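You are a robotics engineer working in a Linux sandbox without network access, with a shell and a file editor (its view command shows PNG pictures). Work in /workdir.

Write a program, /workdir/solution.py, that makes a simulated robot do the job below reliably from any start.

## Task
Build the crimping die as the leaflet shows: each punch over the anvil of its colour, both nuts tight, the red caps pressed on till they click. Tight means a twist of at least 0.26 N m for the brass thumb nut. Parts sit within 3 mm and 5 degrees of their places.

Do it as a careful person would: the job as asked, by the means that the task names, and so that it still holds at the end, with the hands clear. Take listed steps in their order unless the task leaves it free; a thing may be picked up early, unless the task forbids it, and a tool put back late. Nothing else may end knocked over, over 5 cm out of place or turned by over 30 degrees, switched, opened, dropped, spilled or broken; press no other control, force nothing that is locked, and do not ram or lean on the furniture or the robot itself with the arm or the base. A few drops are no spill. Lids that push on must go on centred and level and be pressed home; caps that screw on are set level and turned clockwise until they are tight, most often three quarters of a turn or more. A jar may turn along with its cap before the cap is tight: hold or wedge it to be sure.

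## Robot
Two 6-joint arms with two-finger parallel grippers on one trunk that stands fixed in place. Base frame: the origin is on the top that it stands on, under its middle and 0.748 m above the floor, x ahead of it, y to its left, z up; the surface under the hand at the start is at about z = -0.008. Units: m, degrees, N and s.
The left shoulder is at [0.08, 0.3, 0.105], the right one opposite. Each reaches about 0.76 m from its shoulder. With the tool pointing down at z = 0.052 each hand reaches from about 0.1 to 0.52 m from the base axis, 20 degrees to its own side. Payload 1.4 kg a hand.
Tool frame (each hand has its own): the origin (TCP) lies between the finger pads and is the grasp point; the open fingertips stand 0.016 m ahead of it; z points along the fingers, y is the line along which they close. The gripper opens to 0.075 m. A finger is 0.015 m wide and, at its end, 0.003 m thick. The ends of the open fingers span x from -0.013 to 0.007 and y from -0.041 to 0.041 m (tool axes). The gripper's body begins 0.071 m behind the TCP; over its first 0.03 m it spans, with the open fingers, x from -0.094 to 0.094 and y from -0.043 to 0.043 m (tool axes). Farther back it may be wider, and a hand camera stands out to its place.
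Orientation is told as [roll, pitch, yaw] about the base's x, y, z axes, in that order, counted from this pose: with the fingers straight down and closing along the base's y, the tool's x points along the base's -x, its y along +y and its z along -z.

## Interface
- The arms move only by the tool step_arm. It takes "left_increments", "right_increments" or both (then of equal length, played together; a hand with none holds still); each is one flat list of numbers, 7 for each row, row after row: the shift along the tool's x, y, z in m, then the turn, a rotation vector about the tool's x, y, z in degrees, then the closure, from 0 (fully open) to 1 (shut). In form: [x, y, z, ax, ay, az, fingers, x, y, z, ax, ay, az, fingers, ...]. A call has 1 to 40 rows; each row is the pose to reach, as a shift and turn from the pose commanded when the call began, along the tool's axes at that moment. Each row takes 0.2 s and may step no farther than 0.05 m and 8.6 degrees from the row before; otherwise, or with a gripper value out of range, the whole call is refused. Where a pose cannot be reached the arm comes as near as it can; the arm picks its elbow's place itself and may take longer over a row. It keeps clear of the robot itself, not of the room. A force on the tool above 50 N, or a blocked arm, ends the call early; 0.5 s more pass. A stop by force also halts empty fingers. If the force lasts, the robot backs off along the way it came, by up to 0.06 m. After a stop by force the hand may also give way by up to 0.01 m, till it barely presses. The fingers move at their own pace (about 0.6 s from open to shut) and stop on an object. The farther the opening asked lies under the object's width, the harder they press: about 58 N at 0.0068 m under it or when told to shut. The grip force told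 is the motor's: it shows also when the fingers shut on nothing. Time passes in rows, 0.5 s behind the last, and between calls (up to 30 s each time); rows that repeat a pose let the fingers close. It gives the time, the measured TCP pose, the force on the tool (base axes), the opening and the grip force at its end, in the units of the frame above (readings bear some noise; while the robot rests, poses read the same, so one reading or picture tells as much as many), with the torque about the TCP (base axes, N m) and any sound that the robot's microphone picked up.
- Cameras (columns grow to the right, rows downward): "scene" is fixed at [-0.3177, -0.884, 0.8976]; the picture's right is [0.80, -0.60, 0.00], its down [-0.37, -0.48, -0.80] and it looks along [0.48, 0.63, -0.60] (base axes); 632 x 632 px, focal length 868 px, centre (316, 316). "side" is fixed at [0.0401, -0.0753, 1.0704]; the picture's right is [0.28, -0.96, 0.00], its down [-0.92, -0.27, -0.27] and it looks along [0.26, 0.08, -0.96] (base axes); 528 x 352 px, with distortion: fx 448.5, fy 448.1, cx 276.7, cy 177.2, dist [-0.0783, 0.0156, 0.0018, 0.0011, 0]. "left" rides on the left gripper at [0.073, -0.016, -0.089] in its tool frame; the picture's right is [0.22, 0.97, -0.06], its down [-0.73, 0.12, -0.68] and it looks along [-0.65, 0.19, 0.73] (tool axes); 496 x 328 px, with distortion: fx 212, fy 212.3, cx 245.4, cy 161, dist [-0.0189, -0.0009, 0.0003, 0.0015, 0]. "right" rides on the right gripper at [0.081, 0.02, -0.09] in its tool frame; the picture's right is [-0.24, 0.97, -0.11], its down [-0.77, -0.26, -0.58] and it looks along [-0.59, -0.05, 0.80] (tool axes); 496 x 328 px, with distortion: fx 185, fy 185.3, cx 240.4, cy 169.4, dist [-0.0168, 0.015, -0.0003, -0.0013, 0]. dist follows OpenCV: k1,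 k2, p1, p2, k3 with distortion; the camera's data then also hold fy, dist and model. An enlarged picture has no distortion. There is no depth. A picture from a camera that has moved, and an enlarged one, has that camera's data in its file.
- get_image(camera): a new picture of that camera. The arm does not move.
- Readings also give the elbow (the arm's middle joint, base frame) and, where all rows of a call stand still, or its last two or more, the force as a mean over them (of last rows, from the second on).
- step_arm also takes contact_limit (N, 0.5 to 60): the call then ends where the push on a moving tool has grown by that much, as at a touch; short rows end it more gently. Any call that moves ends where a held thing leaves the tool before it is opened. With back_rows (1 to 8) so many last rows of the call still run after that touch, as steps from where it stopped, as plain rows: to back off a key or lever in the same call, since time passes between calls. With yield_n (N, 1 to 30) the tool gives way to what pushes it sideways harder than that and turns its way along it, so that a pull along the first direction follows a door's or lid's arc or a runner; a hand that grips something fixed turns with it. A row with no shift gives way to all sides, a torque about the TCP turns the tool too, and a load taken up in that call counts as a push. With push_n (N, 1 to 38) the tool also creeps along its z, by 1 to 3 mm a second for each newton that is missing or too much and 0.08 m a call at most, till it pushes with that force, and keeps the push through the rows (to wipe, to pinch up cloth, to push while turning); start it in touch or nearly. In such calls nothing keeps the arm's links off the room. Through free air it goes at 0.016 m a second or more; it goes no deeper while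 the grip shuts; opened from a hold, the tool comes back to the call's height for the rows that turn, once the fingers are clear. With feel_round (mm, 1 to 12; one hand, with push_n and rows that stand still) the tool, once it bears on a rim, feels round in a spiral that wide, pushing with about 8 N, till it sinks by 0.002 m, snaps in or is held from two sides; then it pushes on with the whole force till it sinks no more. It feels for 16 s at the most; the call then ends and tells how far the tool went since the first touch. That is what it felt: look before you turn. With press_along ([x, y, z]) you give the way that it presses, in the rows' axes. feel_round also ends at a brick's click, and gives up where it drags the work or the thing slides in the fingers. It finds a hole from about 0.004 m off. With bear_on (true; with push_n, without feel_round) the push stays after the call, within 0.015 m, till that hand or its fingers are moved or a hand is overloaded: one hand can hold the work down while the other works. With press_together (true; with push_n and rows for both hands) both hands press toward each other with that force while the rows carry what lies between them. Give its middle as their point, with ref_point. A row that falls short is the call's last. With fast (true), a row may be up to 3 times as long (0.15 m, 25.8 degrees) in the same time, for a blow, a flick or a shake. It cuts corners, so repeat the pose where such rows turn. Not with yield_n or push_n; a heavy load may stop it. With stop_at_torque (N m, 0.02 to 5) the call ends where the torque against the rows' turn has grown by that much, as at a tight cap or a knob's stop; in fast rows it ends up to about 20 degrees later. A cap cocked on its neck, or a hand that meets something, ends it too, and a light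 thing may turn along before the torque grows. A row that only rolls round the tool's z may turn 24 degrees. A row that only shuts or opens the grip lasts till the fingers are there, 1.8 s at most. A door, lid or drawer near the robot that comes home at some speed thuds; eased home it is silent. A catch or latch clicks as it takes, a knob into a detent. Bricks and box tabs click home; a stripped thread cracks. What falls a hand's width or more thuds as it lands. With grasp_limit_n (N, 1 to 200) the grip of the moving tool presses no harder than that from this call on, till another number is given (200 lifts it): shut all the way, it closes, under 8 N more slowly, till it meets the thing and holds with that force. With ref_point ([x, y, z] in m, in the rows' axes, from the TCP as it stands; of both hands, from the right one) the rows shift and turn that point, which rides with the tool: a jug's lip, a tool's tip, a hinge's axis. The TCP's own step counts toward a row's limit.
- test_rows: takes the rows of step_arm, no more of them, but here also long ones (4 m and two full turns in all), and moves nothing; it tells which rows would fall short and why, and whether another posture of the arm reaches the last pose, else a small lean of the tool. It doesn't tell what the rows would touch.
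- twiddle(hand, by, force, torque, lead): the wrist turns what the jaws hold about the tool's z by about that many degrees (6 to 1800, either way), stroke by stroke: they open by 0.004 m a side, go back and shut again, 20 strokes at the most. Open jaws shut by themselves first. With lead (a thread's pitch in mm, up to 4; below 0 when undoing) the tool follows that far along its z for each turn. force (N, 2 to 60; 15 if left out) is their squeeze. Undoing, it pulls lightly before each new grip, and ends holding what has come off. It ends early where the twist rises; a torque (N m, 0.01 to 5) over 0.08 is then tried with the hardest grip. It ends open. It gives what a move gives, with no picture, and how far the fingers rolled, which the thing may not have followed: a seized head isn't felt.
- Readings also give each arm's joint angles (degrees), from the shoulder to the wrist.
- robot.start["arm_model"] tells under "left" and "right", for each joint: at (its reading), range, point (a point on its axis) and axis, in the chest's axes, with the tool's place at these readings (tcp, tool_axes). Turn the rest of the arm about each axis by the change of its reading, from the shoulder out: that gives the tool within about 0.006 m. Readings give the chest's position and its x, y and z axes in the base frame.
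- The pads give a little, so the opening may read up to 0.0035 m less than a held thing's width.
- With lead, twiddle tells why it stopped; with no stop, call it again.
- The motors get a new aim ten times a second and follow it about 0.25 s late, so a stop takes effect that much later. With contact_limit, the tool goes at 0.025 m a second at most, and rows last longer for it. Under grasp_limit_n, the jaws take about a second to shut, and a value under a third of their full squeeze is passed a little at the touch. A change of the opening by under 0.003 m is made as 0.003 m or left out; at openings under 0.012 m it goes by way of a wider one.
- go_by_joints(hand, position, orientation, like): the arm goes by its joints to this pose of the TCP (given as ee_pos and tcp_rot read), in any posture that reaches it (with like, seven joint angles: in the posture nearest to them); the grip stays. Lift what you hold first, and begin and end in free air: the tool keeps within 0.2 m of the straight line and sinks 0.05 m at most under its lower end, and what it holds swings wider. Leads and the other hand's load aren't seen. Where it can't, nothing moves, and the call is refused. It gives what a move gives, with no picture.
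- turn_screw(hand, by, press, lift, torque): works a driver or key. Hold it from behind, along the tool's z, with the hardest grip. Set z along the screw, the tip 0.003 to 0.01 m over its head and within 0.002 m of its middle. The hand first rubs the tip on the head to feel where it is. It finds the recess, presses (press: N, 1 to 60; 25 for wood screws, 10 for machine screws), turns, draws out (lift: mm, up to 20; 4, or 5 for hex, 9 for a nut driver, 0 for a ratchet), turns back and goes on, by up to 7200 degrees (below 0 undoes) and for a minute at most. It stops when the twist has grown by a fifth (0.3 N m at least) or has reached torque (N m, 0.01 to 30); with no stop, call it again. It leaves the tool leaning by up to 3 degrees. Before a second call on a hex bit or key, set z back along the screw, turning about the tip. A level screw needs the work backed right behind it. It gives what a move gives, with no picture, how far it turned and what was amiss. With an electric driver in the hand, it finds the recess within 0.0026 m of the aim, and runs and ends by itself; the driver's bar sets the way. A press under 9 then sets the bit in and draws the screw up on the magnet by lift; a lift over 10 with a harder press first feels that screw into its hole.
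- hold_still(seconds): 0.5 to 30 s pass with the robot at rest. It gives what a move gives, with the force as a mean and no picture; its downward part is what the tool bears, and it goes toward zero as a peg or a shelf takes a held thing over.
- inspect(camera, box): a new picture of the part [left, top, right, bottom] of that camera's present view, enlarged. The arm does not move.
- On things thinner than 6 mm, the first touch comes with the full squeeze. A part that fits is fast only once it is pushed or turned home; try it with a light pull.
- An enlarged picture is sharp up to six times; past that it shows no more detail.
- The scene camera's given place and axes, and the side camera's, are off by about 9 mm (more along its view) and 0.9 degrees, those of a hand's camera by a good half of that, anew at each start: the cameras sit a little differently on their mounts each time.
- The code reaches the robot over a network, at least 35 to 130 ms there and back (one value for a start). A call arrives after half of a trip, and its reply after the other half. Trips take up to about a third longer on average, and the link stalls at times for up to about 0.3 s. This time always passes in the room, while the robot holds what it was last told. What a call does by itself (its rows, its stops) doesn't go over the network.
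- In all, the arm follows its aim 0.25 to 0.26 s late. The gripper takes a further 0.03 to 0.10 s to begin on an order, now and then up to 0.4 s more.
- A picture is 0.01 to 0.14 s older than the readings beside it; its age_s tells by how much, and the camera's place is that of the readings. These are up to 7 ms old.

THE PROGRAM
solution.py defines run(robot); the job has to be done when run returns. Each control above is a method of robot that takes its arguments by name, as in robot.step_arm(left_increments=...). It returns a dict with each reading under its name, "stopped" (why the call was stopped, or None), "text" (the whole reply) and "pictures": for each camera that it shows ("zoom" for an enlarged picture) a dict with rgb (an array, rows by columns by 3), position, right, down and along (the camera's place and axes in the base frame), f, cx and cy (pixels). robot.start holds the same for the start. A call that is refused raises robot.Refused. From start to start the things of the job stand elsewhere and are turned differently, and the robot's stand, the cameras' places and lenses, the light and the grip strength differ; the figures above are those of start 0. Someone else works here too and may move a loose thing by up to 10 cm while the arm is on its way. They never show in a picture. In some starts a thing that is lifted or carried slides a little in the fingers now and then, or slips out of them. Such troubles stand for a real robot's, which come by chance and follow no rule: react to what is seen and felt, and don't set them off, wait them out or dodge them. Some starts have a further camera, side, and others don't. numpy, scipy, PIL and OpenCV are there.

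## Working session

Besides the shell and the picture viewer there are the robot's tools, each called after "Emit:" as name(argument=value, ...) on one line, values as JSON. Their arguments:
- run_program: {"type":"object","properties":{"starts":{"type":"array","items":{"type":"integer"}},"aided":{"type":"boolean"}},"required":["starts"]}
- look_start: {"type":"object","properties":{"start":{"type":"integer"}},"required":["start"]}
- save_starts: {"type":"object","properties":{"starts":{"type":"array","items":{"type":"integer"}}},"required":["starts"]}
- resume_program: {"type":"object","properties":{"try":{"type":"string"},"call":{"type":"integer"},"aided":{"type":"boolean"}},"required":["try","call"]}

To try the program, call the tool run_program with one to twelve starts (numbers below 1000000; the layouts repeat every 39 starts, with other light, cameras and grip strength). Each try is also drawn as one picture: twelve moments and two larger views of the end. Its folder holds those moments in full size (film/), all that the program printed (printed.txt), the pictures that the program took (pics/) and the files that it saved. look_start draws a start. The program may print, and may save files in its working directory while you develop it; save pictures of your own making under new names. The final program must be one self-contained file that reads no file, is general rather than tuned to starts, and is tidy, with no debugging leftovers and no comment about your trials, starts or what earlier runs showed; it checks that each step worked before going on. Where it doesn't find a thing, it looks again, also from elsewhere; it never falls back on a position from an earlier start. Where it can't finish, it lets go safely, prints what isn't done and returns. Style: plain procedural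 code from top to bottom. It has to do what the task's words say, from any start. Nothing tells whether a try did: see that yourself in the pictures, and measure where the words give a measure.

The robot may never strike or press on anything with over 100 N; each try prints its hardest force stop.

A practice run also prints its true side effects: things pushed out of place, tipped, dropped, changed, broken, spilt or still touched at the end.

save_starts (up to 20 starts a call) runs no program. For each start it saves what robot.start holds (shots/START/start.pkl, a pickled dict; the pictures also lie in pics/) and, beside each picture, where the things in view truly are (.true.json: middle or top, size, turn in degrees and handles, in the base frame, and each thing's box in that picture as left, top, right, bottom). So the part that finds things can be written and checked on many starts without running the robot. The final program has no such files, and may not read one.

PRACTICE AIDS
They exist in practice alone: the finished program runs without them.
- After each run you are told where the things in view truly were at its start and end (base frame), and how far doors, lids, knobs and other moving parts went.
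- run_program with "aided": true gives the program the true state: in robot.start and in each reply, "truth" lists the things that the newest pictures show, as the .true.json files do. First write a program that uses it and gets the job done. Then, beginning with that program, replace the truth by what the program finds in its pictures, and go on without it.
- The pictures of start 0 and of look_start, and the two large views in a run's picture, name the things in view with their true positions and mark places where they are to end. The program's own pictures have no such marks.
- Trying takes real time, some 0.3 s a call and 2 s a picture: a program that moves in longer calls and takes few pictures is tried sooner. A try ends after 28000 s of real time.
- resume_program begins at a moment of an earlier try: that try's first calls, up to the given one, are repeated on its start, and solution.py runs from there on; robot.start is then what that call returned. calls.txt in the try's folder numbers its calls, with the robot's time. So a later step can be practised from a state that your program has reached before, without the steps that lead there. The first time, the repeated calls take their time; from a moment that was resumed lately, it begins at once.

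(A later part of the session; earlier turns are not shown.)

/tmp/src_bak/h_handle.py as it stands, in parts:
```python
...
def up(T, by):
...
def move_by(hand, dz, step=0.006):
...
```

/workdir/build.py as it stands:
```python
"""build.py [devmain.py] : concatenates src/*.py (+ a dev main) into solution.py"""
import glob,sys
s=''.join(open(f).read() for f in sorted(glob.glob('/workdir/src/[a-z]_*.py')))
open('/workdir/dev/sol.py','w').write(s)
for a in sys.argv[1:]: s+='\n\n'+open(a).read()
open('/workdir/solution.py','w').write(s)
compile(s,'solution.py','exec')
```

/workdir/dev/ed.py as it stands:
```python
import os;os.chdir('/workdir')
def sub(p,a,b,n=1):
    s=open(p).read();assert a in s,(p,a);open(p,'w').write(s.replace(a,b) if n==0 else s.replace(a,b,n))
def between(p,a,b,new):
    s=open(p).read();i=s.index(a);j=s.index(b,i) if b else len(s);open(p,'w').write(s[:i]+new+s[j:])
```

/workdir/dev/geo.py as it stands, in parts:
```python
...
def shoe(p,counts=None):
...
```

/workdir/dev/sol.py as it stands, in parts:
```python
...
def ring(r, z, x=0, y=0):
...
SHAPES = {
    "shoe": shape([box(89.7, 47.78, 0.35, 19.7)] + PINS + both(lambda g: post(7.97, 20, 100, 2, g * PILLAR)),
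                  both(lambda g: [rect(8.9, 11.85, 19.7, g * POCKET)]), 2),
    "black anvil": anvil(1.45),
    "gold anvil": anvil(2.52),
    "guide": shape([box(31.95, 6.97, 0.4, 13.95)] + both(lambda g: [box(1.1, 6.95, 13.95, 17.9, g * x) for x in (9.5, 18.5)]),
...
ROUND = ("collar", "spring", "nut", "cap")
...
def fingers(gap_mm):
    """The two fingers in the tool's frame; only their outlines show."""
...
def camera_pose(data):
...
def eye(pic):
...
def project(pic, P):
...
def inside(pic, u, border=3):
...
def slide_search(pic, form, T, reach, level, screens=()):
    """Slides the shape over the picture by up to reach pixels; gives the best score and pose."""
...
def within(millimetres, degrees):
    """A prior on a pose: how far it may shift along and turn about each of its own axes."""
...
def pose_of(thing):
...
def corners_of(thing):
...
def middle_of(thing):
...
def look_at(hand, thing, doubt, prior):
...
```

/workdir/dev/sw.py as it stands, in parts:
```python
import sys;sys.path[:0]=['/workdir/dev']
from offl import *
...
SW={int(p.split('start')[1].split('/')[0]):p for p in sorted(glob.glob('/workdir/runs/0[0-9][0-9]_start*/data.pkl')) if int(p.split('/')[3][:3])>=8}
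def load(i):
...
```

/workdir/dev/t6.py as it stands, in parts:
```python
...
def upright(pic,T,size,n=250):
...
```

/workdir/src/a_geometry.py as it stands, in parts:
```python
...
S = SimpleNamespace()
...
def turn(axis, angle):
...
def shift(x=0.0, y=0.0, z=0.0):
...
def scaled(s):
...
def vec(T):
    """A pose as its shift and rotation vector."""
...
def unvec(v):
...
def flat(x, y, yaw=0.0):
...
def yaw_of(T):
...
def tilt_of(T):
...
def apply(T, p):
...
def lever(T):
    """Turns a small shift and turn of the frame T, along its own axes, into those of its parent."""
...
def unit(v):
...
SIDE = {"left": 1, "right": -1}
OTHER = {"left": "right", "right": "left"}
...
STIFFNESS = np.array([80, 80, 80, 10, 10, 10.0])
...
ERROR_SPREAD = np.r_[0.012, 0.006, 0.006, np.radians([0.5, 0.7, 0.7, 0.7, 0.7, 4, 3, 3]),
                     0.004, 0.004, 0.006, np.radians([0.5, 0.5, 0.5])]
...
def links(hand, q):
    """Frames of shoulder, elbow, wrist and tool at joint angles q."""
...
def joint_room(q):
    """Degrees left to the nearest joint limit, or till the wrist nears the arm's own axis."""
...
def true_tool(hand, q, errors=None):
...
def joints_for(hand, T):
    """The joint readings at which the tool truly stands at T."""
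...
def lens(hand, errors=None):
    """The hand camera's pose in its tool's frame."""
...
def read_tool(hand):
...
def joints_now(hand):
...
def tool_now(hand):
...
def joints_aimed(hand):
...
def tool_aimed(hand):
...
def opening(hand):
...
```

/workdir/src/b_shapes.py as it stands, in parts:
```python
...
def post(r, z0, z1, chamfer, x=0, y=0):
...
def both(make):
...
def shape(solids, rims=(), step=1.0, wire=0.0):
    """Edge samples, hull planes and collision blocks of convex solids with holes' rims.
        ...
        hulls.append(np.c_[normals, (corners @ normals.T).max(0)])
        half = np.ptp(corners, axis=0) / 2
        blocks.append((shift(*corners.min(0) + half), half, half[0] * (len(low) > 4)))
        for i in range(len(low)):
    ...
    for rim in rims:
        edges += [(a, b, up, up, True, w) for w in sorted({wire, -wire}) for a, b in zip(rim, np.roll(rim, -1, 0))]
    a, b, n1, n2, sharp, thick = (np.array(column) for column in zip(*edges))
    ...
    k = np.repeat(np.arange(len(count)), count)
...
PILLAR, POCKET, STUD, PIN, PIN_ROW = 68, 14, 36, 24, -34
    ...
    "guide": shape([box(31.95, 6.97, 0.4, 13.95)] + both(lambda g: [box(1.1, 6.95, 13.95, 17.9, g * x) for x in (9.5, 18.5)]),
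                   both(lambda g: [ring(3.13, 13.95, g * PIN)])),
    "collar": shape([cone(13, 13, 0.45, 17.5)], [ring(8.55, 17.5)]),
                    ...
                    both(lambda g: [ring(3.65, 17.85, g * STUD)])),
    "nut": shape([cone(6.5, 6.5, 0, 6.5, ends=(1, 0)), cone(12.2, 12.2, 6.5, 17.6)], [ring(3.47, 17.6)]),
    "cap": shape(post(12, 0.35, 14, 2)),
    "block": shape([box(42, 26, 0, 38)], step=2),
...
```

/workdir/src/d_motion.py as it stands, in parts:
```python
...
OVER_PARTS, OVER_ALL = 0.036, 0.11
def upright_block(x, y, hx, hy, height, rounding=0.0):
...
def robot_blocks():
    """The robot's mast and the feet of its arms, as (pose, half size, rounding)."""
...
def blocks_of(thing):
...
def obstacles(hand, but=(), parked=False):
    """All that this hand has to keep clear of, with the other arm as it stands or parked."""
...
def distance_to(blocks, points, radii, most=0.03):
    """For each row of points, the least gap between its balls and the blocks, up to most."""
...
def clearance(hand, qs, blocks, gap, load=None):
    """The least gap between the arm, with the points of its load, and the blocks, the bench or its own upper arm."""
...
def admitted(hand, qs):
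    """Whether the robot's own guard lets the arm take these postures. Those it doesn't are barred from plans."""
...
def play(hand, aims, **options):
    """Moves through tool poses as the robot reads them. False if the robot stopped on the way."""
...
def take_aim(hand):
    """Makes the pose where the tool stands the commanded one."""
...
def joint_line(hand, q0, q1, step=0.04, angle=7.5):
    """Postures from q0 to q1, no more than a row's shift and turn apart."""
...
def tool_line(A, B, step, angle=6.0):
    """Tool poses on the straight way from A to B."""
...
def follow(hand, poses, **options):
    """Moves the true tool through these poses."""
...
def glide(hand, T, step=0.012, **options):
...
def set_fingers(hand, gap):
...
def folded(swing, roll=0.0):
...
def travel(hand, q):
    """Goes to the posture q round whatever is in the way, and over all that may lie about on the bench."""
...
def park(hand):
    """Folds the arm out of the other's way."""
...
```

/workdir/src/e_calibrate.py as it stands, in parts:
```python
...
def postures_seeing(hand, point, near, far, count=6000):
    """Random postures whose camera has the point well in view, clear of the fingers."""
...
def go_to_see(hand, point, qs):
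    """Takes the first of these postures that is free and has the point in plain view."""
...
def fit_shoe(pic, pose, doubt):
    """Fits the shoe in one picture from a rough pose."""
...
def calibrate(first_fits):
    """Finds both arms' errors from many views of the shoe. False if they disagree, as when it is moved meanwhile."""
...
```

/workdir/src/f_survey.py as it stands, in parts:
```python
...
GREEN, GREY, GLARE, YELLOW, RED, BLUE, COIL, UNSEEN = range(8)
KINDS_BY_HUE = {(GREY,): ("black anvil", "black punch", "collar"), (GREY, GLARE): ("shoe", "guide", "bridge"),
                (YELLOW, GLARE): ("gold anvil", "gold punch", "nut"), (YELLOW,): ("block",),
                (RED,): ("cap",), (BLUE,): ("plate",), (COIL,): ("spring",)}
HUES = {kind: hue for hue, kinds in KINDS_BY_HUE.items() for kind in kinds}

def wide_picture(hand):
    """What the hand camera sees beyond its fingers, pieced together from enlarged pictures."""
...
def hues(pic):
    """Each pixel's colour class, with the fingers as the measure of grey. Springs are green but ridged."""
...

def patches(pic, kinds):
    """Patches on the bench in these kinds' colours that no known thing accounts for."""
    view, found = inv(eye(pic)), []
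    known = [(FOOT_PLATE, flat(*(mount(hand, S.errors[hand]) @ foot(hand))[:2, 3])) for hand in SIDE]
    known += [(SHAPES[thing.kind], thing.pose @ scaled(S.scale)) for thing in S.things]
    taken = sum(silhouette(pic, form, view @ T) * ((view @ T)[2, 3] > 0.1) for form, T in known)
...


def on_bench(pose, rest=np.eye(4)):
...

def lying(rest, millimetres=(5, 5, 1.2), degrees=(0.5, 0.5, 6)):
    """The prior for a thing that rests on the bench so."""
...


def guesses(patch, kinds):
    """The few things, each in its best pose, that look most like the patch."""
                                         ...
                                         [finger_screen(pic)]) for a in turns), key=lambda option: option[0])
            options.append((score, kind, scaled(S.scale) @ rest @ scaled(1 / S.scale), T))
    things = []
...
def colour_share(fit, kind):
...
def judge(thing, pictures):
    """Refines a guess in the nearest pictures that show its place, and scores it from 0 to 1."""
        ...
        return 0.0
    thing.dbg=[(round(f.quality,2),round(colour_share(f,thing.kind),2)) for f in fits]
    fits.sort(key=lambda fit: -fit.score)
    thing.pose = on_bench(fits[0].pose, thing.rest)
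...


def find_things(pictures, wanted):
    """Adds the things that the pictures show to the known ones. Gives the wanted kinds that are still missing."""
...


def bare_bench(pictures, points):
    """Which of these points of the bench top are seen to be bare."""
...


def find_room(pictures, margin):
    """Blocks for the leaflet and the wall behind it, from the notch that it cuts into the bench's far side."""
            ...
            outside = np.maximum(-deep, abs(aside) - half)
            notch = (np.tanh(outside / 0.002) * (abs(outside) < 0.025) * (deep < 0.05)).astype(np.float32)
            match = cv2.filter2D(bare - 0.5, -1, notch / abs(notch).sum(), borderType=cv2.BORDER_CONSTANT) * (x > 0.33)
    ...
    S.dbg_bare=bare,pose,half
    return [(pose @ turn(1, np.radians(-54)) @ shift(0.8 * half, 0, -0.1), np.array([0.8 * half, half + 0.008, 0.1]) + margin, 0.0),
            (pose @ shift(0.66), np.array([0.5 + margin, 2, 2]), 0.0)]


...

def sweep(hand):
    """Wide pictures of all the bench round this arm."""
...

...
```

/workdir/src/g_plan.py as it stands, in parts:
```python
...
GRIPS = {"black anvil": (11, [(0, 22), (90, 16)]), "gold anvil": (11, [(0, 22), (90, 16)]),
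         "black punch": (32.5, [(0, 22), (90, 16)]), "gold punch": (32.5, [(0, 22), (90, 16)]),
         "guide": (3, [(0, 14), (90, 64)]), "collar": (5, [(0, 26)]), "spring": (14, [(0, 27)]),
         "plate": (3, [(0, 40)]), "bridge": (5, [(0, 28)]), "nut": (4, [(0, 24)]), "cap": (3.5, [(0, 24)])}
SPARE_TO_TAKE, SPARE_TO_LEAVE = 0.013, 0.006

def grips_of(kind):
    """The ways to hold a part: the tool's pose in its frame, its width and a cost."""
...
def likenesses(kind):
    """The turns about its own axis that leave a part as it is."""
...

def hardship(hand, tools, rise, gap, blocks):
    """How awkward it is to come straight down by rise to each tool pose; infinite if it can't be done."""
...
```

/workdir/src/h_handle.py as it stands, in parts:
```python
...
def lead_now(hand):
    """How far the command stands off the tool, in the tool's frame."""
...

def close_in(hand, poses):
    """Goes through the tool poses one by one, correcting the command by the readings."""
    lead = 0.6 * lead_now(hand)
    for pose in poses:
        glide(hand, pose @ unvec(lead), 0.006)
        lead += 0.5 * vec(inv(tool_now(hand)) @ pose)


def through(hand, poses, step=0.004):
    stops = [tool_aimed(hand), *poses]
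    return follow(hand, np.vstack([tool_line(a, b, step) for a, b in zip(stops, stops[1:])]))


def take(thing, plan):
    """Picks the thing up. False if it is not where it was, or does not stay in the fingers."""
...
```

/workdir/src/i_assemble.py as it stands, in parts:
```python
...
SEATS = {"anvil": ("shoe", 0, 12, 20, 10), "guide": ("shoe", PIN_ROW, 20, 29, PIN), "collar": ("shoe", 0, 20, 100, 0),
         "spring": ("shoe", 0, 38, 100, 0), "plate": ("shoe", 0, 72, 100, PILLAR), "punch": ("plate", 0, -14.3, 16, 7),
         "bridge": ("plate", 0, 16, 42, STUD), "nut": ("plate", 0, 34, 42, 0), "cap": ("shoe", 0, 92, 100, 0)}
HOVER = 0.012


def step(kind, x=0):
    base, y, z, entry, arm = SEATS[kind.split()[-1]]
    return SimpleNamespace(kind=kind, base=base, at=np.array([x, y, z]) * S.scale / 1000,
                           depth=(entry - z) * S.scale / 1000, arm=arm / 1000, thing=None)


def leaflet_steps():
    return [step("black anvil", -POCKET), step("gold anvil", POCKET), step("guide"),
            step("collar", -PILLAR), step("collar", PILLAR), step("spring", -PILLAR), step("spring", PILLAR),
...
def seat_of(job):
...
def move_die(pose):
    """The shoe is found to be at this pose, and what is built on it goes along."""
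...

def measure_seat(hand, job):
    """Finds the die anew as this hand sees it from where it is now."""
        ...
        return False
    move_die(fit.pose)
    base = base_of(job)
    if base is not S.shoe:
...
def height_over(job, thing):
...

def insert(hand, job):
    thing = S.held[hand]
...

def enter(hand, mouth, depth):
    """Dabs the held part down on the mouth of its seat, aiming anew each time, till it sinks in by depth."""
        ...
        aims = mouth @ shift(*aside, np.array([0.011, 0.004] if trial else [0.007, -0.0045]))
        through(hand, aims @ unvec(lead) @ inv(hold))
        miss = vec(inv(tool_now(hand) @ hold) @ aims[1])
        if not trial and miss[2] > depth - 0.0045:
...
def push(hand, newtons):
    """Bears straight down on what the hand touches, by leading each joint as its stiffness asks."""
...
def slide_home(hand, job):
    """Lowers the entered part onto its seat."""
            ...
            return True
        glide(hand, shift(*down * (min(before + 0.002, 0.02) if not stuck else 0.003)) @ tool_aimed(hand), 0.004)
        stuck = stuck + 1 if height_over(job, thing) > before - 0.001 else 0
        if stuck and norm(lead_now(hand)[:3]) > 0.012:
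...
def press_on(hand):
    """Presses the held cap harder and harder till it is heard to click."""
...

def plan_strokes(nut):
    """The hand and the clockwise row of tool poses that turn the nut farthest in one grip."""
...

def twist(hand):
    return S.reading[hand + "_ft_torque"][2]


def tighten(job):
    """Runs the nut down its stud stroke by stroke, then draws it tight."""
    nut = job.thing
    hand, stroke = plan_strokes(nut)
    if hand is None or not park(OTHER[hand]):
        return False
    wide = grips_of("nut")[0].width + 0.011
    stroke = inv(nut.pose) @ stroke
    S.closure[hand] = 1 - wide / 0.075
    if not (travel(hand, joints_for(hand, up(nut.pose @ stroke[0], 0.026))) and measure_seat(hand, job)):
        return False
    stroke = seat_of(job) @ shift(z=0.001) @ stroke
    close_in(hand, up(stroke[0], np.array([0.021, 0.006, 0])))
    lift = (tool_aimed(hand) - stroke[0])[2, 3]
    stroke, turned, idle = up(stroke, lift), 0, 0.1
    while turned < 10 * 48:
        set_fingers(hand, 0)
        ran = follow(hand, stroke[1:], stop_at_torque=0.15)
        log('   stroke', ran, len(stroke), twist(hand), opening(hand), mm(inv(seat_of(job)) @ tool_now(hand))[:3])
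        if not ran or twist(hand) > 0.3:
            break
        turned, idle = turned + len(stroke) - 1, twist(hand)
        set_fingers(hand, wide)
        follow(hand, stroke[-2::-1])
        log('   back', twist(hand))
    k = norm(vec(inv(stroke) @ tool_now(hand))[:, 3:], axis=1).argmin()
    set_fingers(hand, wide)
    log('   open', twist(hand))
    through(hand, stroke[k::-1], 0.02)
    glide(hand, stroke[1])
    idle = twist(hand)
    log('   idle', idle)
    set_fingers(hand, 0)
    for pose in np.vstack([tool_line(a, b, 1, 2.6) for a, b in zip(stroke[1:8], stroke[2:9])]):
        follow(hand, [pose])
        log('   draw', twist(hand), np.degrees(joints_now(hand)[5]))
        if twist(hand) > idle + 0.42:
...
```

View /workdir/pics/a.png

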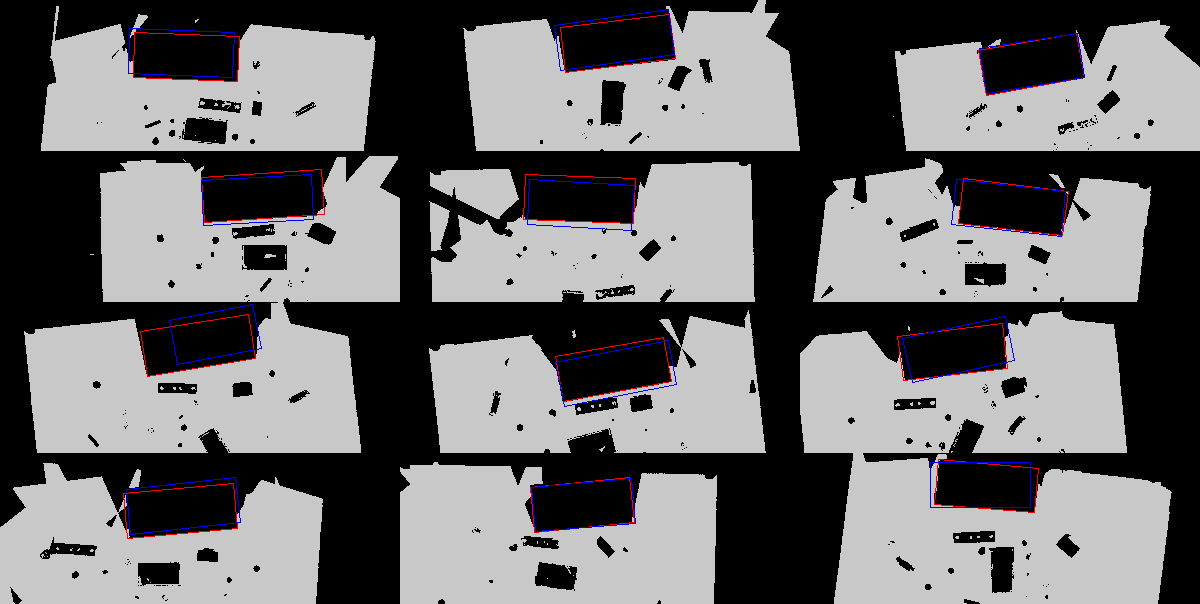

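```bash
cd /workdir && cat > /tmp/e.py <<'E'
import sys;sys.path[:0]=['/workdir/dev']
from ed import *
p='src/f_survey.py'
sub(p,'(GREY, GLARE): ("shoe", "guide", "bridge")','(GREY, GLARE): ("shoe", "guide", "bridge")')
sub(p,'HUES = {','KIT = [kind for kind in SHAPES if kind != "shoe"] + list(ROUND)\nHUES = {')
sub(p,'(deep < 0.05)','(deep < 0.025)')
between(p,'    return [(pose @ turn(1, np.radians(-54))','def sweep','''    size = np.array([0.8 * half + margin, half + 0.008 + 4 * margin, 0.1 + margin])
    return [(pose @ turn(1, np.radians(-54)) @ shift(0.8 * half, 0, -0.1), size, 0.0),
            (pose @ shift(0.66), np.array([0.5 + margin, 2, 2]), 0.0)]


def shoe_anywhere(pic):
    """The pose in which the shoe's outline best meets this picture's edges, tried all over its grey parts."""
    view, options = inv(eye(pic)), [(0, np.eye(4))]
    for x, y in np.mgrid[-0.33:0.34:0.06, -0.33:0.34:0.06].reshape(2, -1).T + eye(pic)[:2, 3]:
        P = apply(view, np.array([[x, y, 0.02]]) + ring(0.035, 0))
        u = project(pic, P).astype(int)
        if inside(pic, u).all() and np.isin(hues(pic)[u[:, 1], u[:, 0]], HUES["shoe"]).mean() > 0.3:
            options += [slide_search(pic, SHAPES["shoe"], view @ flat(x, y, yaw) @ scaled(S.scale), 0.035 * pic.f / P[0, 2], 3)
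                        for yaw in np.radians(np.arange(0, 180, 9))]
    return on_bench(eye(pic) @ max(options, key=lambda option: option[0])[1])


def shoe_fits(pictures):
    """The fits of the shoe in all pictures that show it at the same place, best first."""
    fits = [fit_shoe(pic, flat(*patch.at, patch.yaw), 0.025) for pic in pictures for patch in patches(pic, ["shoe"], [])
            if 0.065 < patch.sides[0] < 0.2 and 0.13 < patch.sides[1] < 0.3]
    if not any(fit.good and fit.quality > 0.75 for fit in fits):
        fits += [fit_shoe(pic, shoe_anywhere(pic), 0.015) for pic in pictures]
    fits = sorted((fit for fit in fits if fit.good), key=lambda fit: -fit.quality * fit.shown)
    return [fit for fit in fits if norm((fit.pose - fits[0].pose)[:2, 3]) < 0.07]


''')
sub(p,'def patches(pic, kinds):\n    """Patches on the bench in these kinds\' colours that no known thing accounts for."""','def patches(pic, kinds, things):\n    """Patches on the bench in these kinds\' colours that none of the things accounts for."""')
sub(p,'thing.pose @ scaled(S.scale)) for thing in S.things]','pose_of(thing) @ scaled(S.scale)) for thing in things]')
sub(p,'options.append((score, kind, scaled','options.append((score + 0.05 * (rest[2, 2] == 1), kind, scaled')
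sub(p,"    thing.dbg=[(round(f.quality,2),round(colour_share(f,thing.kind),2)) for f in fits]\n","")
between(p,'def find_things','def bare_bench','''def missing():
    kinds = list(KIT)
    for thing in S.things[1:]:
        kinds.remove(thing.kind)
    return kinds


def find_things(pictures):
    """Adds the missing things that the pictures show to the known ones."""
    while missing():
        wanted, tried, options = sorted(set(missing())), [], []
        for patch in sorted((p for pic in pictures for p in patches(pic, wanted, S.things)), key=lambda p: p.slant):
            near = [score for hue, at, score in tried if norm(at - patch.at) < 0.02 and (hue == patch.hue or score > 0.8)]
            things = guesses(patch, wanted) if len(near) < 3 and max(near, default=0) <= 0.8 else []
            if things:
                options += [(judge(thing, pictures), thing) for thing in things]
                tried.append((patch.hue, patch.at, max(score for score, _ in options[-len(things):])))
        count = len(S.things)
        S.dbg=getattr(S,'dbg',[])+options
        for score, thing in sorted(options, key=lambda option: -option[0] - 0.12 * upright(option[1])):
            apart = distance_to([b for other in S.things for b in blocks_of(other)], middle_of(thing)[None, None], np.zeros(1))
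            if score > 0.5 and thing.kind in missing() and apart[0] > 0.004:
                S.things.append(thing)
        if len(S.things) == count:
            break


''')
sub(p,'def lying(','''def upright(thing):
    return thing.rest[2, 2] > 0.99


def lying(''')
between(p,'def sweep',None,'''def sweep(attempt):
    """Wide pictures of all the bench round both arms, from other places at each attempt."""
    pictures, (lift, bend) = [], [(0, 82), (14, 62), (-14, 92)][attempt % 3]
    for hand, side in SIDE.items():
        park(OTHER[hand])
        for facing, swings in ((1, np.arange(-62, 130, 31)), (-1, np.arange(108, -60, -31))):
            for swing in swings + 8 * (attempt % 3):
                if travel(hand, np.radians([swing * side, lift, bend, 85, -14 * facing * side, 112 * facing * side])):
                    pictures.append(wide_picture(hand))
    return pictures


def survey():
    """Calibrates the arms and finds the shoe, the parts and what stands about. False if that fails."""
    for attempt in range(5):
        S.errors, S.scale, S.things = {hand: np.zeros(len(ERROR_SPREAD)) for hand in SIDE}, 1.0, []
        pictures = sweep(0) + (sweep(attempt) if attempt % 3 == 2 else [])
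        S.room, fits = find_room(pictures, 0.04), shoe_fits(pictures)
        if fits and calibrate(fits):
            break
    else:
        return False
    S.room, S.things = find_room(pictures, 0), [S.shoe]
    spots = np.mgrid[0.1:0.55:0.02, -0.55:0.56:0.02, 0:1].reshape(3, -1).T
    S.spots = spots[bare_bench(pictures, spots[:, None] + ring(0.06, 0)).mean(1) > 0.8]
    find_things(pictures)
    for attempt in (1, 2):
        if missing():
            find_things(sweep(attempt))
    return True


def search(thing):
    """Looks for a thing that is not where it was: round its last place, then all over the bench."""
    point, count = middle_of(thing) * [1, 1, 0], len(S.things)
    S.things = [other for other in S.things if other is not thing]
    S.litter_height, pictures = OVER_ALL, []
    nearer = "left" if point[1] > 0 else "right"
    for hand in (nearer, nearer, OTHER[nearer], nearer):
        qs = postures_seeing(hand, point, 0.2, 0.45)
        rays = unit((true_tool(hand, qs) @ lens(hand))[:, :3, 3] - point)
        if go_to_see(hand, point, qs[np.argsort(S.random.uniform(0, 0.2, len(qs)) - rays[:, 2])]):
            pictures.append(wide_picture(hand))
        if len(pictures) > 1:
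            find_things(pictures)
        if len(S.things) >= count:
            break
    for attempt in (0, 1):
        if len(S.things) < count:
            find_things(sweep(attempt))
    S.litter_height = OVER_PARTS
''')

p='src/g_plan.py'
sub(p,'SPARE_TO_TAKE, SPARE_TO_LEAVE = 0.013, 0.006','SPARE_TO_TAKE, SPARE_TO_LEAVE, HOVER, LIFT = 0.013, 0.006, 0.012, 0.052')
between(p,'def hardship',None,'''def descent(hand, tools, rise):
    return joints_for(hand, shift(z=np.r_[0, 0.007, 0.015, np.linspace(0.015, rise, 4)[1:]])[:, None] @ tools)


def hardship(hand, tools, rise, gap, blocks):
    """How awkward it is to come straight down by rise to each tool pose; infinite if it can't be done."""
    qs = descent(hand, tools, rise)
    room, cost = joint_room(qs).min(0), np.full(len(tools), np.inf)
    ok = room > 0.5
    for q in S.barred[hand]:
        ok &= (abs(qs - q).max(2) > 0.1).all(0)
    if ok.any():
        gaps = clearance(hand, qs[:, ok].reshape(-1, 6), blocks, min(gap, 0.075)).reshape(len(qs), -1)
        tight = (np.maximum(0.012 - gaps, 0) / 0.009) ** 2
        cost[ok] = np.where(gaps.min(0) > 0.001, tight.sum(0) + (np.maximum(7 - room[ok], 0) / 4) ** 2
                            + 0.1 * qs[0, ok, 5] ** 2, np.inf)
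    return cost


def best_turn(hand, kind, pose, tool, rise, gap, blocks):
    """The likeness of a pose that is easiest to reach with the tool so placed on the part, and its cost."""
    poses = pose @ likenesses(kind)
    cost = hardship(hand, poses @ tool, rise, gap, blocks)
    return cost.min(), poses[cost.argmin()]


def plan_move(thing, start, goal, rise):
    """The cheapest hand and grip that take the thing at start and set it down at goal, or None."""
    for _ in range(6):
        plans = []
        for hand in SIDE:
            blocks = obstacles(hand, [thing], parked=True)
            for grip in grips_of(thing.kind):
                take, first = best_turn(hand, thing.kind, start, grip.tool, LIFT, grip.width + SPARE_TO_TAKE, blocks)
                if take < np.inf:
                    leave, last = best_turn(hand, thing.kind, goal, grip.tool, rise, grip.width + SPARE_TO_LEAVE, blocks)
                    plans.append(SimpleNamespace(thing=thing, hand=hand, grip=grip, start=first, goal=last,
                                                 cost=take + leave + grip.cost))
        plan = min((plan for plan in plans if plan.cost < np.inf), key=lambda plan: plan.cost, default=None)
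        if plan is None or all(admitted(plan.hand, descent(plan.hand, pose @ plan.grip.tool, by)[:, 0])
                               for pose, by in ((plan.start, LIFT), (plan.goal, rise))):
            return plan
    return None


def free_spots(thing, near):
    """Upright poses for the thing on the bare bench, the roomier and nearer ones first."""
    blocks = robot_blocks() + S.room + [block for other in S.things if other is not thing for block in blocks_of(other)]
    poses = np.vstack([flat(*S.spots.T[:2], yaw) for yaw in np.radians([0] if thing.kind in ROUND else [0, 45, 90, 135])])
    points = SHAPES[thing.kind].points[::20]
    room = distance_to(blocks, apply(poses, points), np.zeros(len(points)), 0.045)
    order = np.argsort(norm(poses[:, :2, 3] - near, axis=1) - 5 * room + S.random.uniform(0, 0.06, len(poses)))
    return poses[order[room[order] > 0.015]]


def plan_stopover(thing, goal, rise):
    """A move to a place on the bench from where the thing can be brought to goal, or None."""
    for spot in free_spots(thing, [0.3, 0.25 * (thing.pose + goal)[1, 3]])[:25]:
        plan = plan_move(thing, thing.pose, spot, LIFT)
        if plan and plan_move(thing, spot, goal, rise):
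            return plan
    return None
''')

p='src/h_handle.py'
between(p,'def close_in','def through','''def close_in(hand, poses):
    """Goes through the tool poses one by one, correcting the command by the readings."""
    lead = 0.6 * lead_now(hand)
    for pose in poses:
        if not glide(hand, pose @ unvec(lead), 0.006):
            return False
        lead += 0.5 * vec(inv(tool_now(hand)) @ pose)
    return True


''')
between(p,'def take(',None,'''def take(plan):
    """Picks the thing up. False if it is not where it was, or does not stay in the fingers."""
    hand, thing, grip = plan.hand, plan.thing, plan.grip
    low = (SHAPES[thing.kind].size[2] - GRIPS[thing.kind][0] / 1000) * S.scale + HOVER
    thing.pose = plan.start
    S.closure[hand] = max(0.0, 1 - (grip.width + SPARE_TO_TAKE) / 0.075)
    if not (park(OTHER[hand]) and travel(hand, joints_for(hand, up(thing.pose @ grip.tool, LIFT)))):
        return False
    for doubt, heights in ((0.008, [min(low, 0.035)]), (0.003, [min(low, 0.035) - 0.007, 0.005, 0])):
        fit = look_at(hand, thing, doubt, lying(thing.rest, (5, 5, 1.2), (0.4, 0.4, 4)))
        if fit.quality < 0.55 or fit.shown < 0.7:
            return False
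        thing.pose = on_bench(fit.pose, thing.rest)
        if not close_in(hand, up(fit.pose @ grip.tool, np.array(heights))):
            return False
    set_fingers(hand, grip.width + 0.004)
    set_fingers(hand, 0)
    if not grip.width - 0.005 < opening(hand) < grip.width + 0.002:
        return False
    S.held[hand], S.grip[hand], S.in_hand[hand] = thing, grip, inv(tool_now(hand)) @ fit.pose
    measure_held(hand)
    return move_by(hand, LIFT, 0.009)


def holding(hand):
    return S.held[hand] is not None and opening(hand) > 0.003


def measure_held(hand):
    """Finds how the held part sits. The pads keep it centred and square, but it can slide and swivel between them."""
    tool = S.grip[hand].tool
    S.in_hand[hand] = unvec(vec(S.in_hand[hand] @ tool) * [1, 0, 1, 0, 1, 0]) @ inv(tool)
    arm = lever(shift(z=-0.01) @ S.in_hand[hand])
    for doubt, slide, swivel, enough in ((0.003, 1.5, 3, 0.55), (0.01, 6, 12, 0.45)):
        fit = look_at(hand, S.held[hand], doubt, arm.T @ within([slide, 0.2, slide], [0.5, swivel, 0.5]) @ arm)
        if fit.quality > enough and holding(hand):
            S.in_hand[hand] = inv(tool_now(hand)) @ fit.pose
            return True
    return False


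def let_go(hand, rise):
    thing = S.held[hand]
    thing.pose, S.held[hand] = pose_of(thing), None
    set_fingers(hand, max(opening(hand), S.grip[hand].width - 0.001) + SPARE_TO_LEAVE + 0.001)
    return move_by(hand, rise, 0.01)


def set_down(hand, spots):
    """Stands the held part on the bench at the first of these poses that can be reached."""
    thing, blocks = S.held[hand], obstacles(hand)
    for spot in spots:
        cost, goal = best_turn(hand, thing.kind, spot, inv(S.in_hand[hand]), LIFT, opening(hand) + SPARE_TO_LEAVE, blocks)
        if cost < np.inf and holding(hand) and travel(hand, joints_for(hand, up(goal, LIFT) @ inv(S.in_hand[hand]))):
            measure_held(hand)
            close_in(hand, up(goal, np.array([0.012, 0.004])) @ inv(S.in_hand[hand]))
            move_by(hand, -0.007, 0.003)
            let_go(hand, LIFT + 0.003)
            thing.pose = on_bench(thing.pose)
            return True
    return False
''')

p='src/i_assemble.py'
sub(p,'HOVER = 0.012\n','')
between(p,'def step(','def leaflet_steps','''def step(kind, x=0):
    base, y, z, entry, arm = SEATS[kind.split()[-1]]
    over_pillars = max(entry, 100 if base == "shoe" else 28)
    return SimpleNamespace(kind=kind, base=base, at=np.array([x, y, z]) * S.scale / 1000, arm=arm / 1000, thing=None,
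                           depth=(entry - z) * S.scale / 1000, rise=(over_pillars - z) * S.scale / 1000 + HOVER)


''')
between(p,'def measure_seat','    move_die(fit.pose)\n    base','''def search_die(hand):
    """Looks for the die, which is not where it was."""
    S.litter_height, fits = OVER_ALL + 0.02, []
    for _ in range(5):
        point = S.shoe.pose[:3, 3]
        if not fits and go_to_see(hand, point, postures_seeing(hand, point, 0.25, 0.45)):
            fits = shoe_fits([wide_picture(hand)])
    if fits:
        move_die(on_bench(fits[0].pose @ turn(2, np.pi * (fits[0].pose[:3, 0] @ S.shoe.pose[:3, 0] < 0))))
    S.litter_height = OVER_PARTS


def sight_die(hand):
    """Checks that the die is about where it was, and takes its place from this hand's view."""
    fit = look_at(hand, S.shoe, 0.008, within([5, 5, 1.5], [0.4, 0.4, 3]))
    if fit.quality > 0.6:
        move_die(on_bench(fit.pose))
    return fit.quality > 0.6


def measure_seat(hand, job):
    """Finds the seat closely, as this hand sees it from where it is now."""
    move_die(on_bench(S.shoe.pose))
    fit = look_at(hand, S.shoe, 0.002, within(1.5, 0.4))
    if fit.quality < 0.6:
        return False
''')
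between(p,'def insert(','def enter(','''def hover(hand, job):
    """Brings the held part over its seat. Gives the turn on the seat in which it is to go, or None."""
    for _ in range(4):
        tool = inv(S.in_hand[hand])
        cost, seat = best_turn(hand, job.kind, seat_of(job), tool, job.rise, opening(hand) + SPARE_TO_LEAVE, obstacles(hand))
        way_round, qs = inv(seat_of(job)) @ seat, descent(hand, seat @ tool, job.rise)[:, 0]
        if cost == np.inf or not holding(hand):
            return None
        if admitted(hand, qs) and travel(hand, qs[-1]):
            if not sight_die(hand):
                search_die(hand)
            elif measure_held(hand):
                above = up(seat_of(job) @ way_round, np.array([job.rise, job.depth + HOVER]))
                if through(hand, above @ inv(S.in_hand[hand]), 0.012):
                    return way_round
        back_out(hand, job)
    return None


def back_out(hand, job):
    """Lifts the held part straight off its seat, if it is on or over it."""
    x, y, z = (inv(seat_of(job)) @ pose_of(S.held[hand]))[:3, 3]
    if np.hypot(x, y) < 0.02 and z < job.rise - 0.004:
        push(hand, 0)
        move_by(hand, job.rise - z)


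def insert(hand, job):
    """Brings the held part home on its seat and lets go of it there."""
    for _ in range(3):
        way_round = hover(hand, job)
        if way_round is None:
            return False
        if measure_held(hand) and measure_seat(hand, job):
            mouth = seat_of(job) @ way_round @ shift(z=job.depth)
            if job.kind == "cap":
                home = enter(hand, mouth, 0.001) and press_on(hand)
            elif job.kind == "nut":
                home = enter(hand, mouth, 0.001) and start_nut(hand, job)
            else:
                home = enter(hand, mouth, 0.0025) and slide_home(hand, job)
            if home or not holding(hand):
                let_go(hand, job.rise - height_over(job, S.held[hand]) + 0.004)
                return True
        back_out(hand, job)
    return False


def seated(hand, job, thing):
    """Looks whether the part sits in its place."""
    thing.pose = seat_of(job) @ shift(z=0.005 * (job.kind == "nut"))
    fit = look_at(hand, thing, 0.002, within(2, 2))
    if fit.quality < 0.4 or norm((fit.pose - thing.pose)[:3, 3]) > 0.004 or tilt_of(fit.pose) > np.radians(6):
        return False
    thing.pose = fit.pose if job.kind == "plate" else seat_of(job)
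    return True


''')
sub(p,'''        through(hand, aims @ unvec(lead) @ inv(hold))
''','''        if not through(hand, aims @ unvec(lead) @ inv(hold)):
            return False
''')
sub(p,'''        glide(hand, shift(*down * (min(before + 0.002, 0.02) if not stuck else 0.003)) @ tool_aimed(hand), 0.004)
''','''        if not glide(hand, shift(*down * (0.003 if stuck else min(before + 0.002, 0.02))) @ tool_aimed(hand), 0.004):
            break
''')
sub(p,'def plan_strokes','''def start_nut(hand, job):
    """Gives the held nut its first part of a turn on the stud."""
    seat = seat_of(job)
    tools = seat @ turn(2, -np.radians(np.arange(0, 181, 7.5))) @ inv(seat) @ tool_aimed(hand)
    qs = joints_for(hand, tools)
    good = (joint_room(qs) > 3) & (joint_room(joints_for(hand, up(tools, 0.026))) > 0)
    good &= clearance(hand, qs, obstacles(hand), opening(hand) + SPARE_TO_LEAVE) > 0.002
    return follow(hand, tools[:max(1, np.argmin(np.r_[good, False]))])


def plan_strokes''')
between(p,'def twist(',None,'''def twist(hand):
    """The clockwise torque of the wrist, by how far it lags behind its command."""
    return STIFFNESS[5] * (joints_aimed(hand) - joints_now(hand))[5]


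def tighten(job):
    """Runs the nut down its stud stroke by stroke, then draws it tight."""
    nut = job.thing
    hand, stroke = plan_strokes(nut)
    if hand is None or not (admitted(hand, joints_for(hand, stroke[::2])) and park(OTHER[hand])):
        return False
    wide = grips_of("nut")[0].width + 0.011
    stroke = inv(nut.pose) @ stroke
    S.closure[hand] = 1 - wide / 0.075
    if not travel(hand, joints_for(hand, up(nut.pose @ stroke[0], 0.026))):
        return False
    if not (sight_die(hand) and measure_seat(hand, job)):
        search_die(hand)
        return False
    stroke = seat_of(job) @ shift(z=0.001) @ stroke
    tight = close_in(hand, up(stroke[0], np.array([0.021, 0.006, 0])))
    stroke = up(stroke, (tool_aimed(hand) - stroke[0])[2, 3])
    tight = tight and run_down(hand, stroke, wide) and draw_tight(hand, stroke, wide)
    push(hand, 0)
    set_fingers(hand, wide)
    move_by(hand, 0.026)
    return tight


def run_down(hand, stroke, wide):
    """Turns the nut, taking a new grip after each stroke, till it resists."""
    for _ in range(9 * 48 // (len(stroke) - 1)):
        set_fingers(hand, 0)
        if opening(hand) < 0.5 * wide:
            return False
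        if not follow(hand, stroke[1:], stop_at_torque=0.15) or twist(hand) > 0.3:
            return True
        if not (set_fingers(hand, wide) and follow(hand, stroke[-2::-1])):
            return False
    return False


def draw_tight(hand, stroke, wide):
    """Turns on in small steps till the twist is well over what is asked, or the fingers slip round."""
    k = norm(vec(inv(stroke) @ tool_now(hand))[:, 3:], axis=1).argmin()
    set_fingers(hand, wide)
    if not (through(hand, stroke[k::-1], 0.02) and glide(hand, stroke[1])):
        return False
    idle, twists = np.clip(twist(hand), 0.03, 0.15), [0, 0]
    set_fingers(hand, 0)
    for pose in np.vstack([tool_line(a, b, 1, 2.6) for a, b in zip(stroke[1:13], stroke[2:14])]):
        if min(twists[-2:]) > 2 * TIGHT or not follow(hand, [pose]):
            break
        twists.append(twist(hand) - idle)
    return sorted(twists)[-2] > 1.25 * TIGHT
''')
sub(p,'\n\ndef step(','TIGHT = 0.26\n\n\ndef step(')
open('src/j_run.py','w').write('''

# ---------------------------------------------------------------- the job

def begin(robot):
    S.__dict__.clear()
    S.robot, S.reading, S.random = robot, robot.start, np.random.default_rng(0)
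    S.errors = {hand: np.zeros(len(ERROR_SPREAD)) for hand in SIDE}
    S.cameras = robot.start["pictures"]
    S.bracket = {hand: inv(read_tool(hand)) @ camera_pose(S.cameras[hand]) for hand in SIDE}
    S.aim, S.grip, S.in_hand, S.closure, S.held = {}, {}, {}, dict.fromkeys(SIDE, 0.0), dict.fromkeys(SIDE)
    S.scale, S.things, S.barred, S.adrift = 1.0, [], {hand: [] for hand in SIDE}, set()
    S.shoe = SimpleNamespace(kind="shoe", rest=np.eye(4), pose=np.eye(4))
    S.steps, S.done = leaflet_steps(), 0
    # Until the bench has been seen, the arms stay high over it, and higher still over its far side.
    S.litter_height, S.room = OVER_ALL, [upright_block(1.48, 0, 1, 2, 0.16), upright_block(1.54, 0, 1, 2, 0.3)]
    for hand in SIDE:
        take_aim(hand)
        play(hand, links(hand, joint_line(hand, joints_aimed(hand), folded(0)))[3])


def free_hand(hand):
    """Sets down what the hand holds, opens it and lifts it off the bench."""
    thing = S.held[hand]
    if holding(hand) and not set_down(hand, free_spots(thing, tool_now(hand)[:2, 3])[:60]) and holding(hand):
        lowest = corners_of(thing)[:, 2].min()
        glide(hand, up(tool_aimed(hand), -lowest), 0.005, contact_limit=6)
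    if S.held[hand]:
        let_go(hand, LIFT)
    set_fingers(hand, max(opening(hand) + SPARE_TO_LEAVE, 0.03))
    if tool_aimed(hand)[2, 3] < 0.065:
        move_by(hand, 0.07 - tool_aimed(hand)[2, 3], 0.01)


def set_part(job):
    """Fetches a part of this step's kind and sets it on its seat."""
    for _ in range(8):
        loose = [thing for thing in S.things if thing.kind == job.kind and not any(thing is j.thing for j in S.steps)]
        if not loose:
            return False
        plans = [plan_move(thing, thing.pose, seat_of(job), job.rise) for thing in loose if upright(thing)]
        direct = min(filter(None, plans), key=lambda plan: plan.cost, default=None)
        plan = direct or (upright(loose[0]) and plan_stopover(loose[0], seat_of(job), job.rise))
        if not plan:
            search(loose[0])
            continue
        if take(plan):
            if direct and insert(plan.hand, job) and seated(plan.hand, job, plan.thing):
                job.thing = plan.thing
                return True
            if not direct and set_down(plan.hand, [plan.goal]):
                continue
        S.barred[plan.hand].append(joints_for(plan.hand, plan.start @ plan.grip.tool))
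        free_hand(plan.hand)
        search(plan.thing)
    return False


def build():
    """Takes the leaflet's steps in their order, as far as they succeed."""
    for job in S.steps[S.done:]:
        if not set_part(job) or job.kind == "nut" and not any(tighten(job) for _ in range(4)):
            return
        S.done += 1


def run(robot):
    try:
        begin(robot)
        if survey():
            S.steps, S.litter_height = leaflet_steps(), OVER_PARTS
            build()
    except robot.Refused as refusal:
        print("The robot refused a move:", refusal)
    for hand in SIDE:
        free_hand(hand)
        park(hand)
    left = [job.kind for job in S.steps[S.done:]]
    print("Not done: " + ", ".join(left) if left else "The die is built.")
''')
E
python3 /tmp/e.py; python3 build.py; cat > dev/harness.py <<'E'
import pickle, time, os
np.set_printoptions(suppress=True, precision=2, linewidth=170)
DEV = SimpleNamespace(calls=0, fits=[], truth=None, depth=0, job=None, quiet=0, n=0)
class Counted:
    def __init__(self, robot): self.robot = robot; self.start = robot.start; self.Refused = robot.Refused
    def __getattr__(self, name):
        f = getattr(self.robot, name)
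        def call(**k):
            try: r = f(**k)
            except self.Refused as e:
                log('REFUSED', name, e); raise
            DEV.calls += 1
            if r.get('truth'): DEV.truth = r['truth']
            extra = [l for l in r['text'].split('\n') if not l.startswith(('left_', 'right_', 'chest', 'time_s', 'left joints', 'right joints', 'every row'))] if name not in ('inspect', 'get_image') else []
            if extra: log('  TEXT', name, ' | '.join(extra)[:400])
            return r
        return call
def log(*a):
    with open('log.txt', 'a') as f: print(DEV.calls, *a, file=f)
def mm(T):
    v = vec(T); return np.r_[v[:3] * 1000, np.degrees(v[3:])]
def checkpoint(name):
    pickle.dump((DEV.calls, {k: v for k, v in S.__dict__.items() if k != 'robot' and not k.startswith('dbg')}), open(f'ck_{DEV.calls}.pkl', 'wb')); log('CHECKPOINT', name)
def restore(robot, path):
    DEV.calls, d = pickle.load(open(path, 'rb')); S.__dict__.update(d); S.robot = Counted(robot)
def packed(pic, ext='.png'):
    p = SimpleNamespace(**pic.__dict__); p.maps = {}; p.rgb = cv2.imencode(ext, pic.rgb)[1]; return p
def _wrap_fit(f):
    def g(pic, thing, doubt, prior):
        before = pose_of(thing); fit = f(pic, thing, doubt, prior)
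        if DEV.quiet: return fit
        held = any(t is thing for t in S.held.values())
        log(f'  fit#{len(DEV.fits)} {thing.kind}{" held" * held} q {fit.quality:.2f} shown {fit.shown:.2f}', mm(inv(before) @ fit.pose))
        DEV.fits.append(dict(pic=packed(pic), kind=thing.kind, T=fit.T, held=held, eye=eye(pic), lens=lens(pic.hand), before=before, scale=S.scale, q=fit.quality,
                             truth=DEV.truth, call=DEV.calls, others=[(t.kind, pose_of(t)) for t in S.things if t is not thing]))
        return fit
    return g
fit_thing = _wrap_fit(fit_thing)
def around(name, before=None, after=None):
    if name not in globals(): return
    f = globals()[name]
    def g(*a, **k):
        if before: before(*a)
        r = f(*a, **k)
        if after: after(r, *a)
        return r
    globals()[name] = g
for _n in 'travel follow take insert hover enter seated slide_home press_on start_nut tighten run_down draw_tight set_down calibrate sight_die measure_seat measure_held admitted plan_stopover park plan_righting'.split():
    around(_n, after=lambda r, *a, n=_n: (r is None or r is False or r is np.False_) and log('  FAILED', n))
def at(hand):
    if S.held[hand] and DEV.job: log('   at', mm(inv(seat_of(DEV.job)) @ pose_of(S.held[hand]))[:3], 'lag %.1f' % (1000 * (tool_now(hand) - tool_aimed(hand))[2, 3]), S.reading[hand + '_ft_force'], opening(hand))
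def thing_text(t): return '%s(%d,%d,%d%s)' % (t.kind, *middle_of(t)[:2] * 1000, np.degrees(yaw_of(t.pose @ inv(t.rest))), '' if upright(t) else ' tilt %d' % np.degrees(tilt_of(t.rest)))
def _ft0(pictures): DEV.quiet += 1; DEV.n = len(S.things); S.dbg = []; DEV.pre = pickle.dumps({k: v for k, v in S.__dict__.items() if k != 'robot'})
def _ft1(r, pictures):
    DEV.quiet -= 1; log('FOUND', [thing_text(t) + ' %.2f' % max([s for s, u in S.dbg if u is t], default=0) for t in S.things[DEV.n:]], 'missing', missing())
    pickle.dump(dict(S=pickle.loads(DEV.pre), pics=[packed(p) for p in pictures]), open(f'wide_{DEV.calls}.pkl', 'wb'))
around('find_things', _ft0, _ft1)
around('through', after=lambda r, hand, *a: at(hand))
for _n in ('slide_home', 'start_nut', 'push'): around(_n, after=lambda r, hand, *a: at(hand))
around('take', lambda p: log('JOB', thing_text(p.thing), p.hand, 'cost %.1f width %.1f lean %.0f' % (p.cost, p.grip.width * 1000, 180 - np.degrees(tilt_of(p.start @ p.grip.tool))), np.degrees(joints_for(p.hand, p.start @ p.grip.tool)).round()),
       lambda r, p: log('  width', opening(p.hand), S.reading[p.hand + '_finger_force']))
def _sp(job): DEV.job = job; checkpoint('before ' + job.kind)
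around('set_part', _sp)
around('search', lambda t: log('SEARCH', thing_text(t)))
around('search_die', lambda *a: log('SEARCH die'), lambda *a: log('  die', thing_text(S.shoe)))
around('set_down', lambda *a: log('SETDOWN'))
around('twist', after=lambda r, hand: log('   twist %.2f %.2f' % (r, S.reading[hand + '_ft_torque'][2]), opening(hand)))
around('draw_tight', lambda h, s, w: log('DRAW', h, len(s), 'lean %.0f' % (180 - np.degrees(tilt_of(s[0])))))
around('sight_shoe', after=lambda r, hand, rolls: log('  views', hand, [round(float(f.quality), 2) for f in r]))
around('calibrate', after=lambda r, f: log('CAL', len(f), thing_text(S.shoe), round(S.scale, 3), np.round(getattr(S, 'dbg_pins', 0), 1), np.round(getattr(S, 'dbg_miss', 0)).astype(int)))
def dump_fits(): pickle.dump(DEV.fits, open('fits.pkl', 'wb'))
_run = run
def run(robot):
    t0 = time.time()
    try: _run(Counted(robot))
    finally: dump_fits(); log('END', S.done, round(time.time() - t0), round(time.process_time()), round(S.reading['time_s']))
E
cat > dev/det.py <<'E'
import sys,time;sys.path[:0]=['/workdir/dev']
from sw import *
for i in [int(a) for a in sys.argv[1:]] or SW:
    if i==7: continue
    pics,T=load(i);S.things=[t for t in T if t.kind=='shoe'];S.dbg=[];t0=time.time();find_things(pics);out=[];good=[];bad=[];E=[]
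    def err(t):
        c=[u for u in T if u.kind==t.kind]
        if t.kind=='block': return 0
        if not c: return 999
        u=min(c,key=lambda u:norm((u.pose-t.pose)[:2,3]));a=np.degrees(yaw_of(inv(u.pose)@t.pose))
        a=0 if t.kind in ROUND else abs(a) if t.kind=='shoe' else abs((a+90)%180-90)
        return norm((u.pose-t.pose)[:2,3])*1000+100*(a>10)+1000*(tilt_of(t.pose)>.1)
    for s,t in S.dbg:
        if any(t is u for u in S.things):
            good.append((round(s,2).item(),t.kind));E.append(err(t))
            if err(t)>7: out.append((t.kind,round(err(t)),round(float(s),2),middle_of(t)))
        elif 15<err(t)<1000 or err(t)>1015: bad.append((round(float(s),2),t.kind,round(np.degrees(tilt_of(t.pose)))))
    print(i,'%.0fs'%(time.time()-t0),'miss',missing(),'err %.1f'%max(E),sorted(good)[:2],sorted(bad)[-2:],out or '')
    if i in (17,1):
        t0=time.time();F=[fit_shoe(p,shoe_anywhere(p),.015) for p in pics];print('   anywhere %.0fs'%(time.time()-t0),['%.2f/%d'%(f.quality,1000*norm((f.pose-S.things[0].pose)[:2,3])) for f in F if f.good])
E
python3 dev/det.py
```

```text
0 15s miss [] err 3.8 [(0.64, 'spring'), (0.69, 'spring')] [(0.58, 'spring', 90), (0.7, 'collar', 90)] 
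11 12s miss [] err 3.2 [(0.68, 'spring'), (0.76, 'spring')] [(0.61, 'collar', 90), (0.66, 'black punch', 82)] 
17 16s miss [] err 6.2 [(0.63, 'spring'), (0.7, 'spring')] [(0.71, 'nut', 0), (0.8, 'nut', 0)] 
   anywhere 32s ['0.87/0', '0.87/1', '0.89/0']
9 12s miss [] err 2.7 [(0.7, 'spring'), (0.75, 'spring')] [(0.68, 'spring', 90), (0.74, 'nut', 0)] 
1 13s miss [] err 3.2 [(0.6, 'spring'), (0.71, 'spring')] [(0.64, 'spring', 90), (0.67, 'collar', 90)] 
   anywhere 19s ['0.92/1', '0.83/0', '0.95/1']
2 13s miss [] err 4.7 [(0.68, 'spring'), (0.74, 'spring')] [(0.63, 'gold punch', 0), (0.65, 'spring', 90)] 
3 9s miss [] err 1002.2 [(0.64, 'spring'), (0.65, 'spring')] [(0.66, 'black punch', 0), (0.7, 'gold punch', 0)] [('cap', 1002, 0.99, array([ 0.51, -0.29,  0.01]))]
4 11s miss [] err 3.9 [(0.58, 'spring'), (0.59, 'spring')] [(0.57, 'collar', 90), (0.57, 'gold punch', 0)] 
5 11s miss [] err 6.4 [(0.63, 'spring'), (0.65, 'spring')] [(0.63, 'nut', 90), (0.68, 'black punch', 0)] 
6 13s miss [] err 4.7 [(0.67, 'spring'), (0.68, 'spring')] [(0.65, 'spring', 90), (0.69, 'nut', 0)] 
8 14s miss [] err 6.0 [(0.62, 'spring'), (0.72, 'black punch')] [(0.6, 'gold punch', 0), (0.63, 'collar', 90)] 
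```

```bash
cd /workdir && cat > /tmp/e.py <<'E'
import sys;sys.path[:0]=['/workdir/dev']
from ed import *
p='src/b_shapes.py'
sub(p,'''        edges += [(a, b, up, up, True, w) for w''','''        out = up if rim[0, 2] > 1 else -up
        edges += [(a, b, out, out, True, w) for w''')
sub(p,'both(lambda g: [ring(3.13, 13.95, g * PIN)])','both(lambda g: [ring(3.13, z, g * PIN) for z in (0.4, 13.95)])')
sub(p,'[ring(3.47, 17.6)]','[ring(3.47, 17.6), ring(3.47, 0)]')
sub(p,'shape(post(12, 0.35, 14, 2))','shape(post(12, 0.35, 14, 2), [ring(8.3, 0.35)])')
E
python3 /tmp/e.py; python3 build.py dev/harness.py; python3 dev/det.py 3 5
```

```text
3 12s miss [] err 3.6 [(0.64, 'spring'), (0.65, 'spring')] [(0.66, 'black punch', 0), (0.7, 'gold punch', 0)] 
5 12s miss [] err 6.4 [(0.63, 'spring'), (0.65, 'spring')] [(0.63, 'nut', 90), (0.68, 'black punch', 0)] 
```

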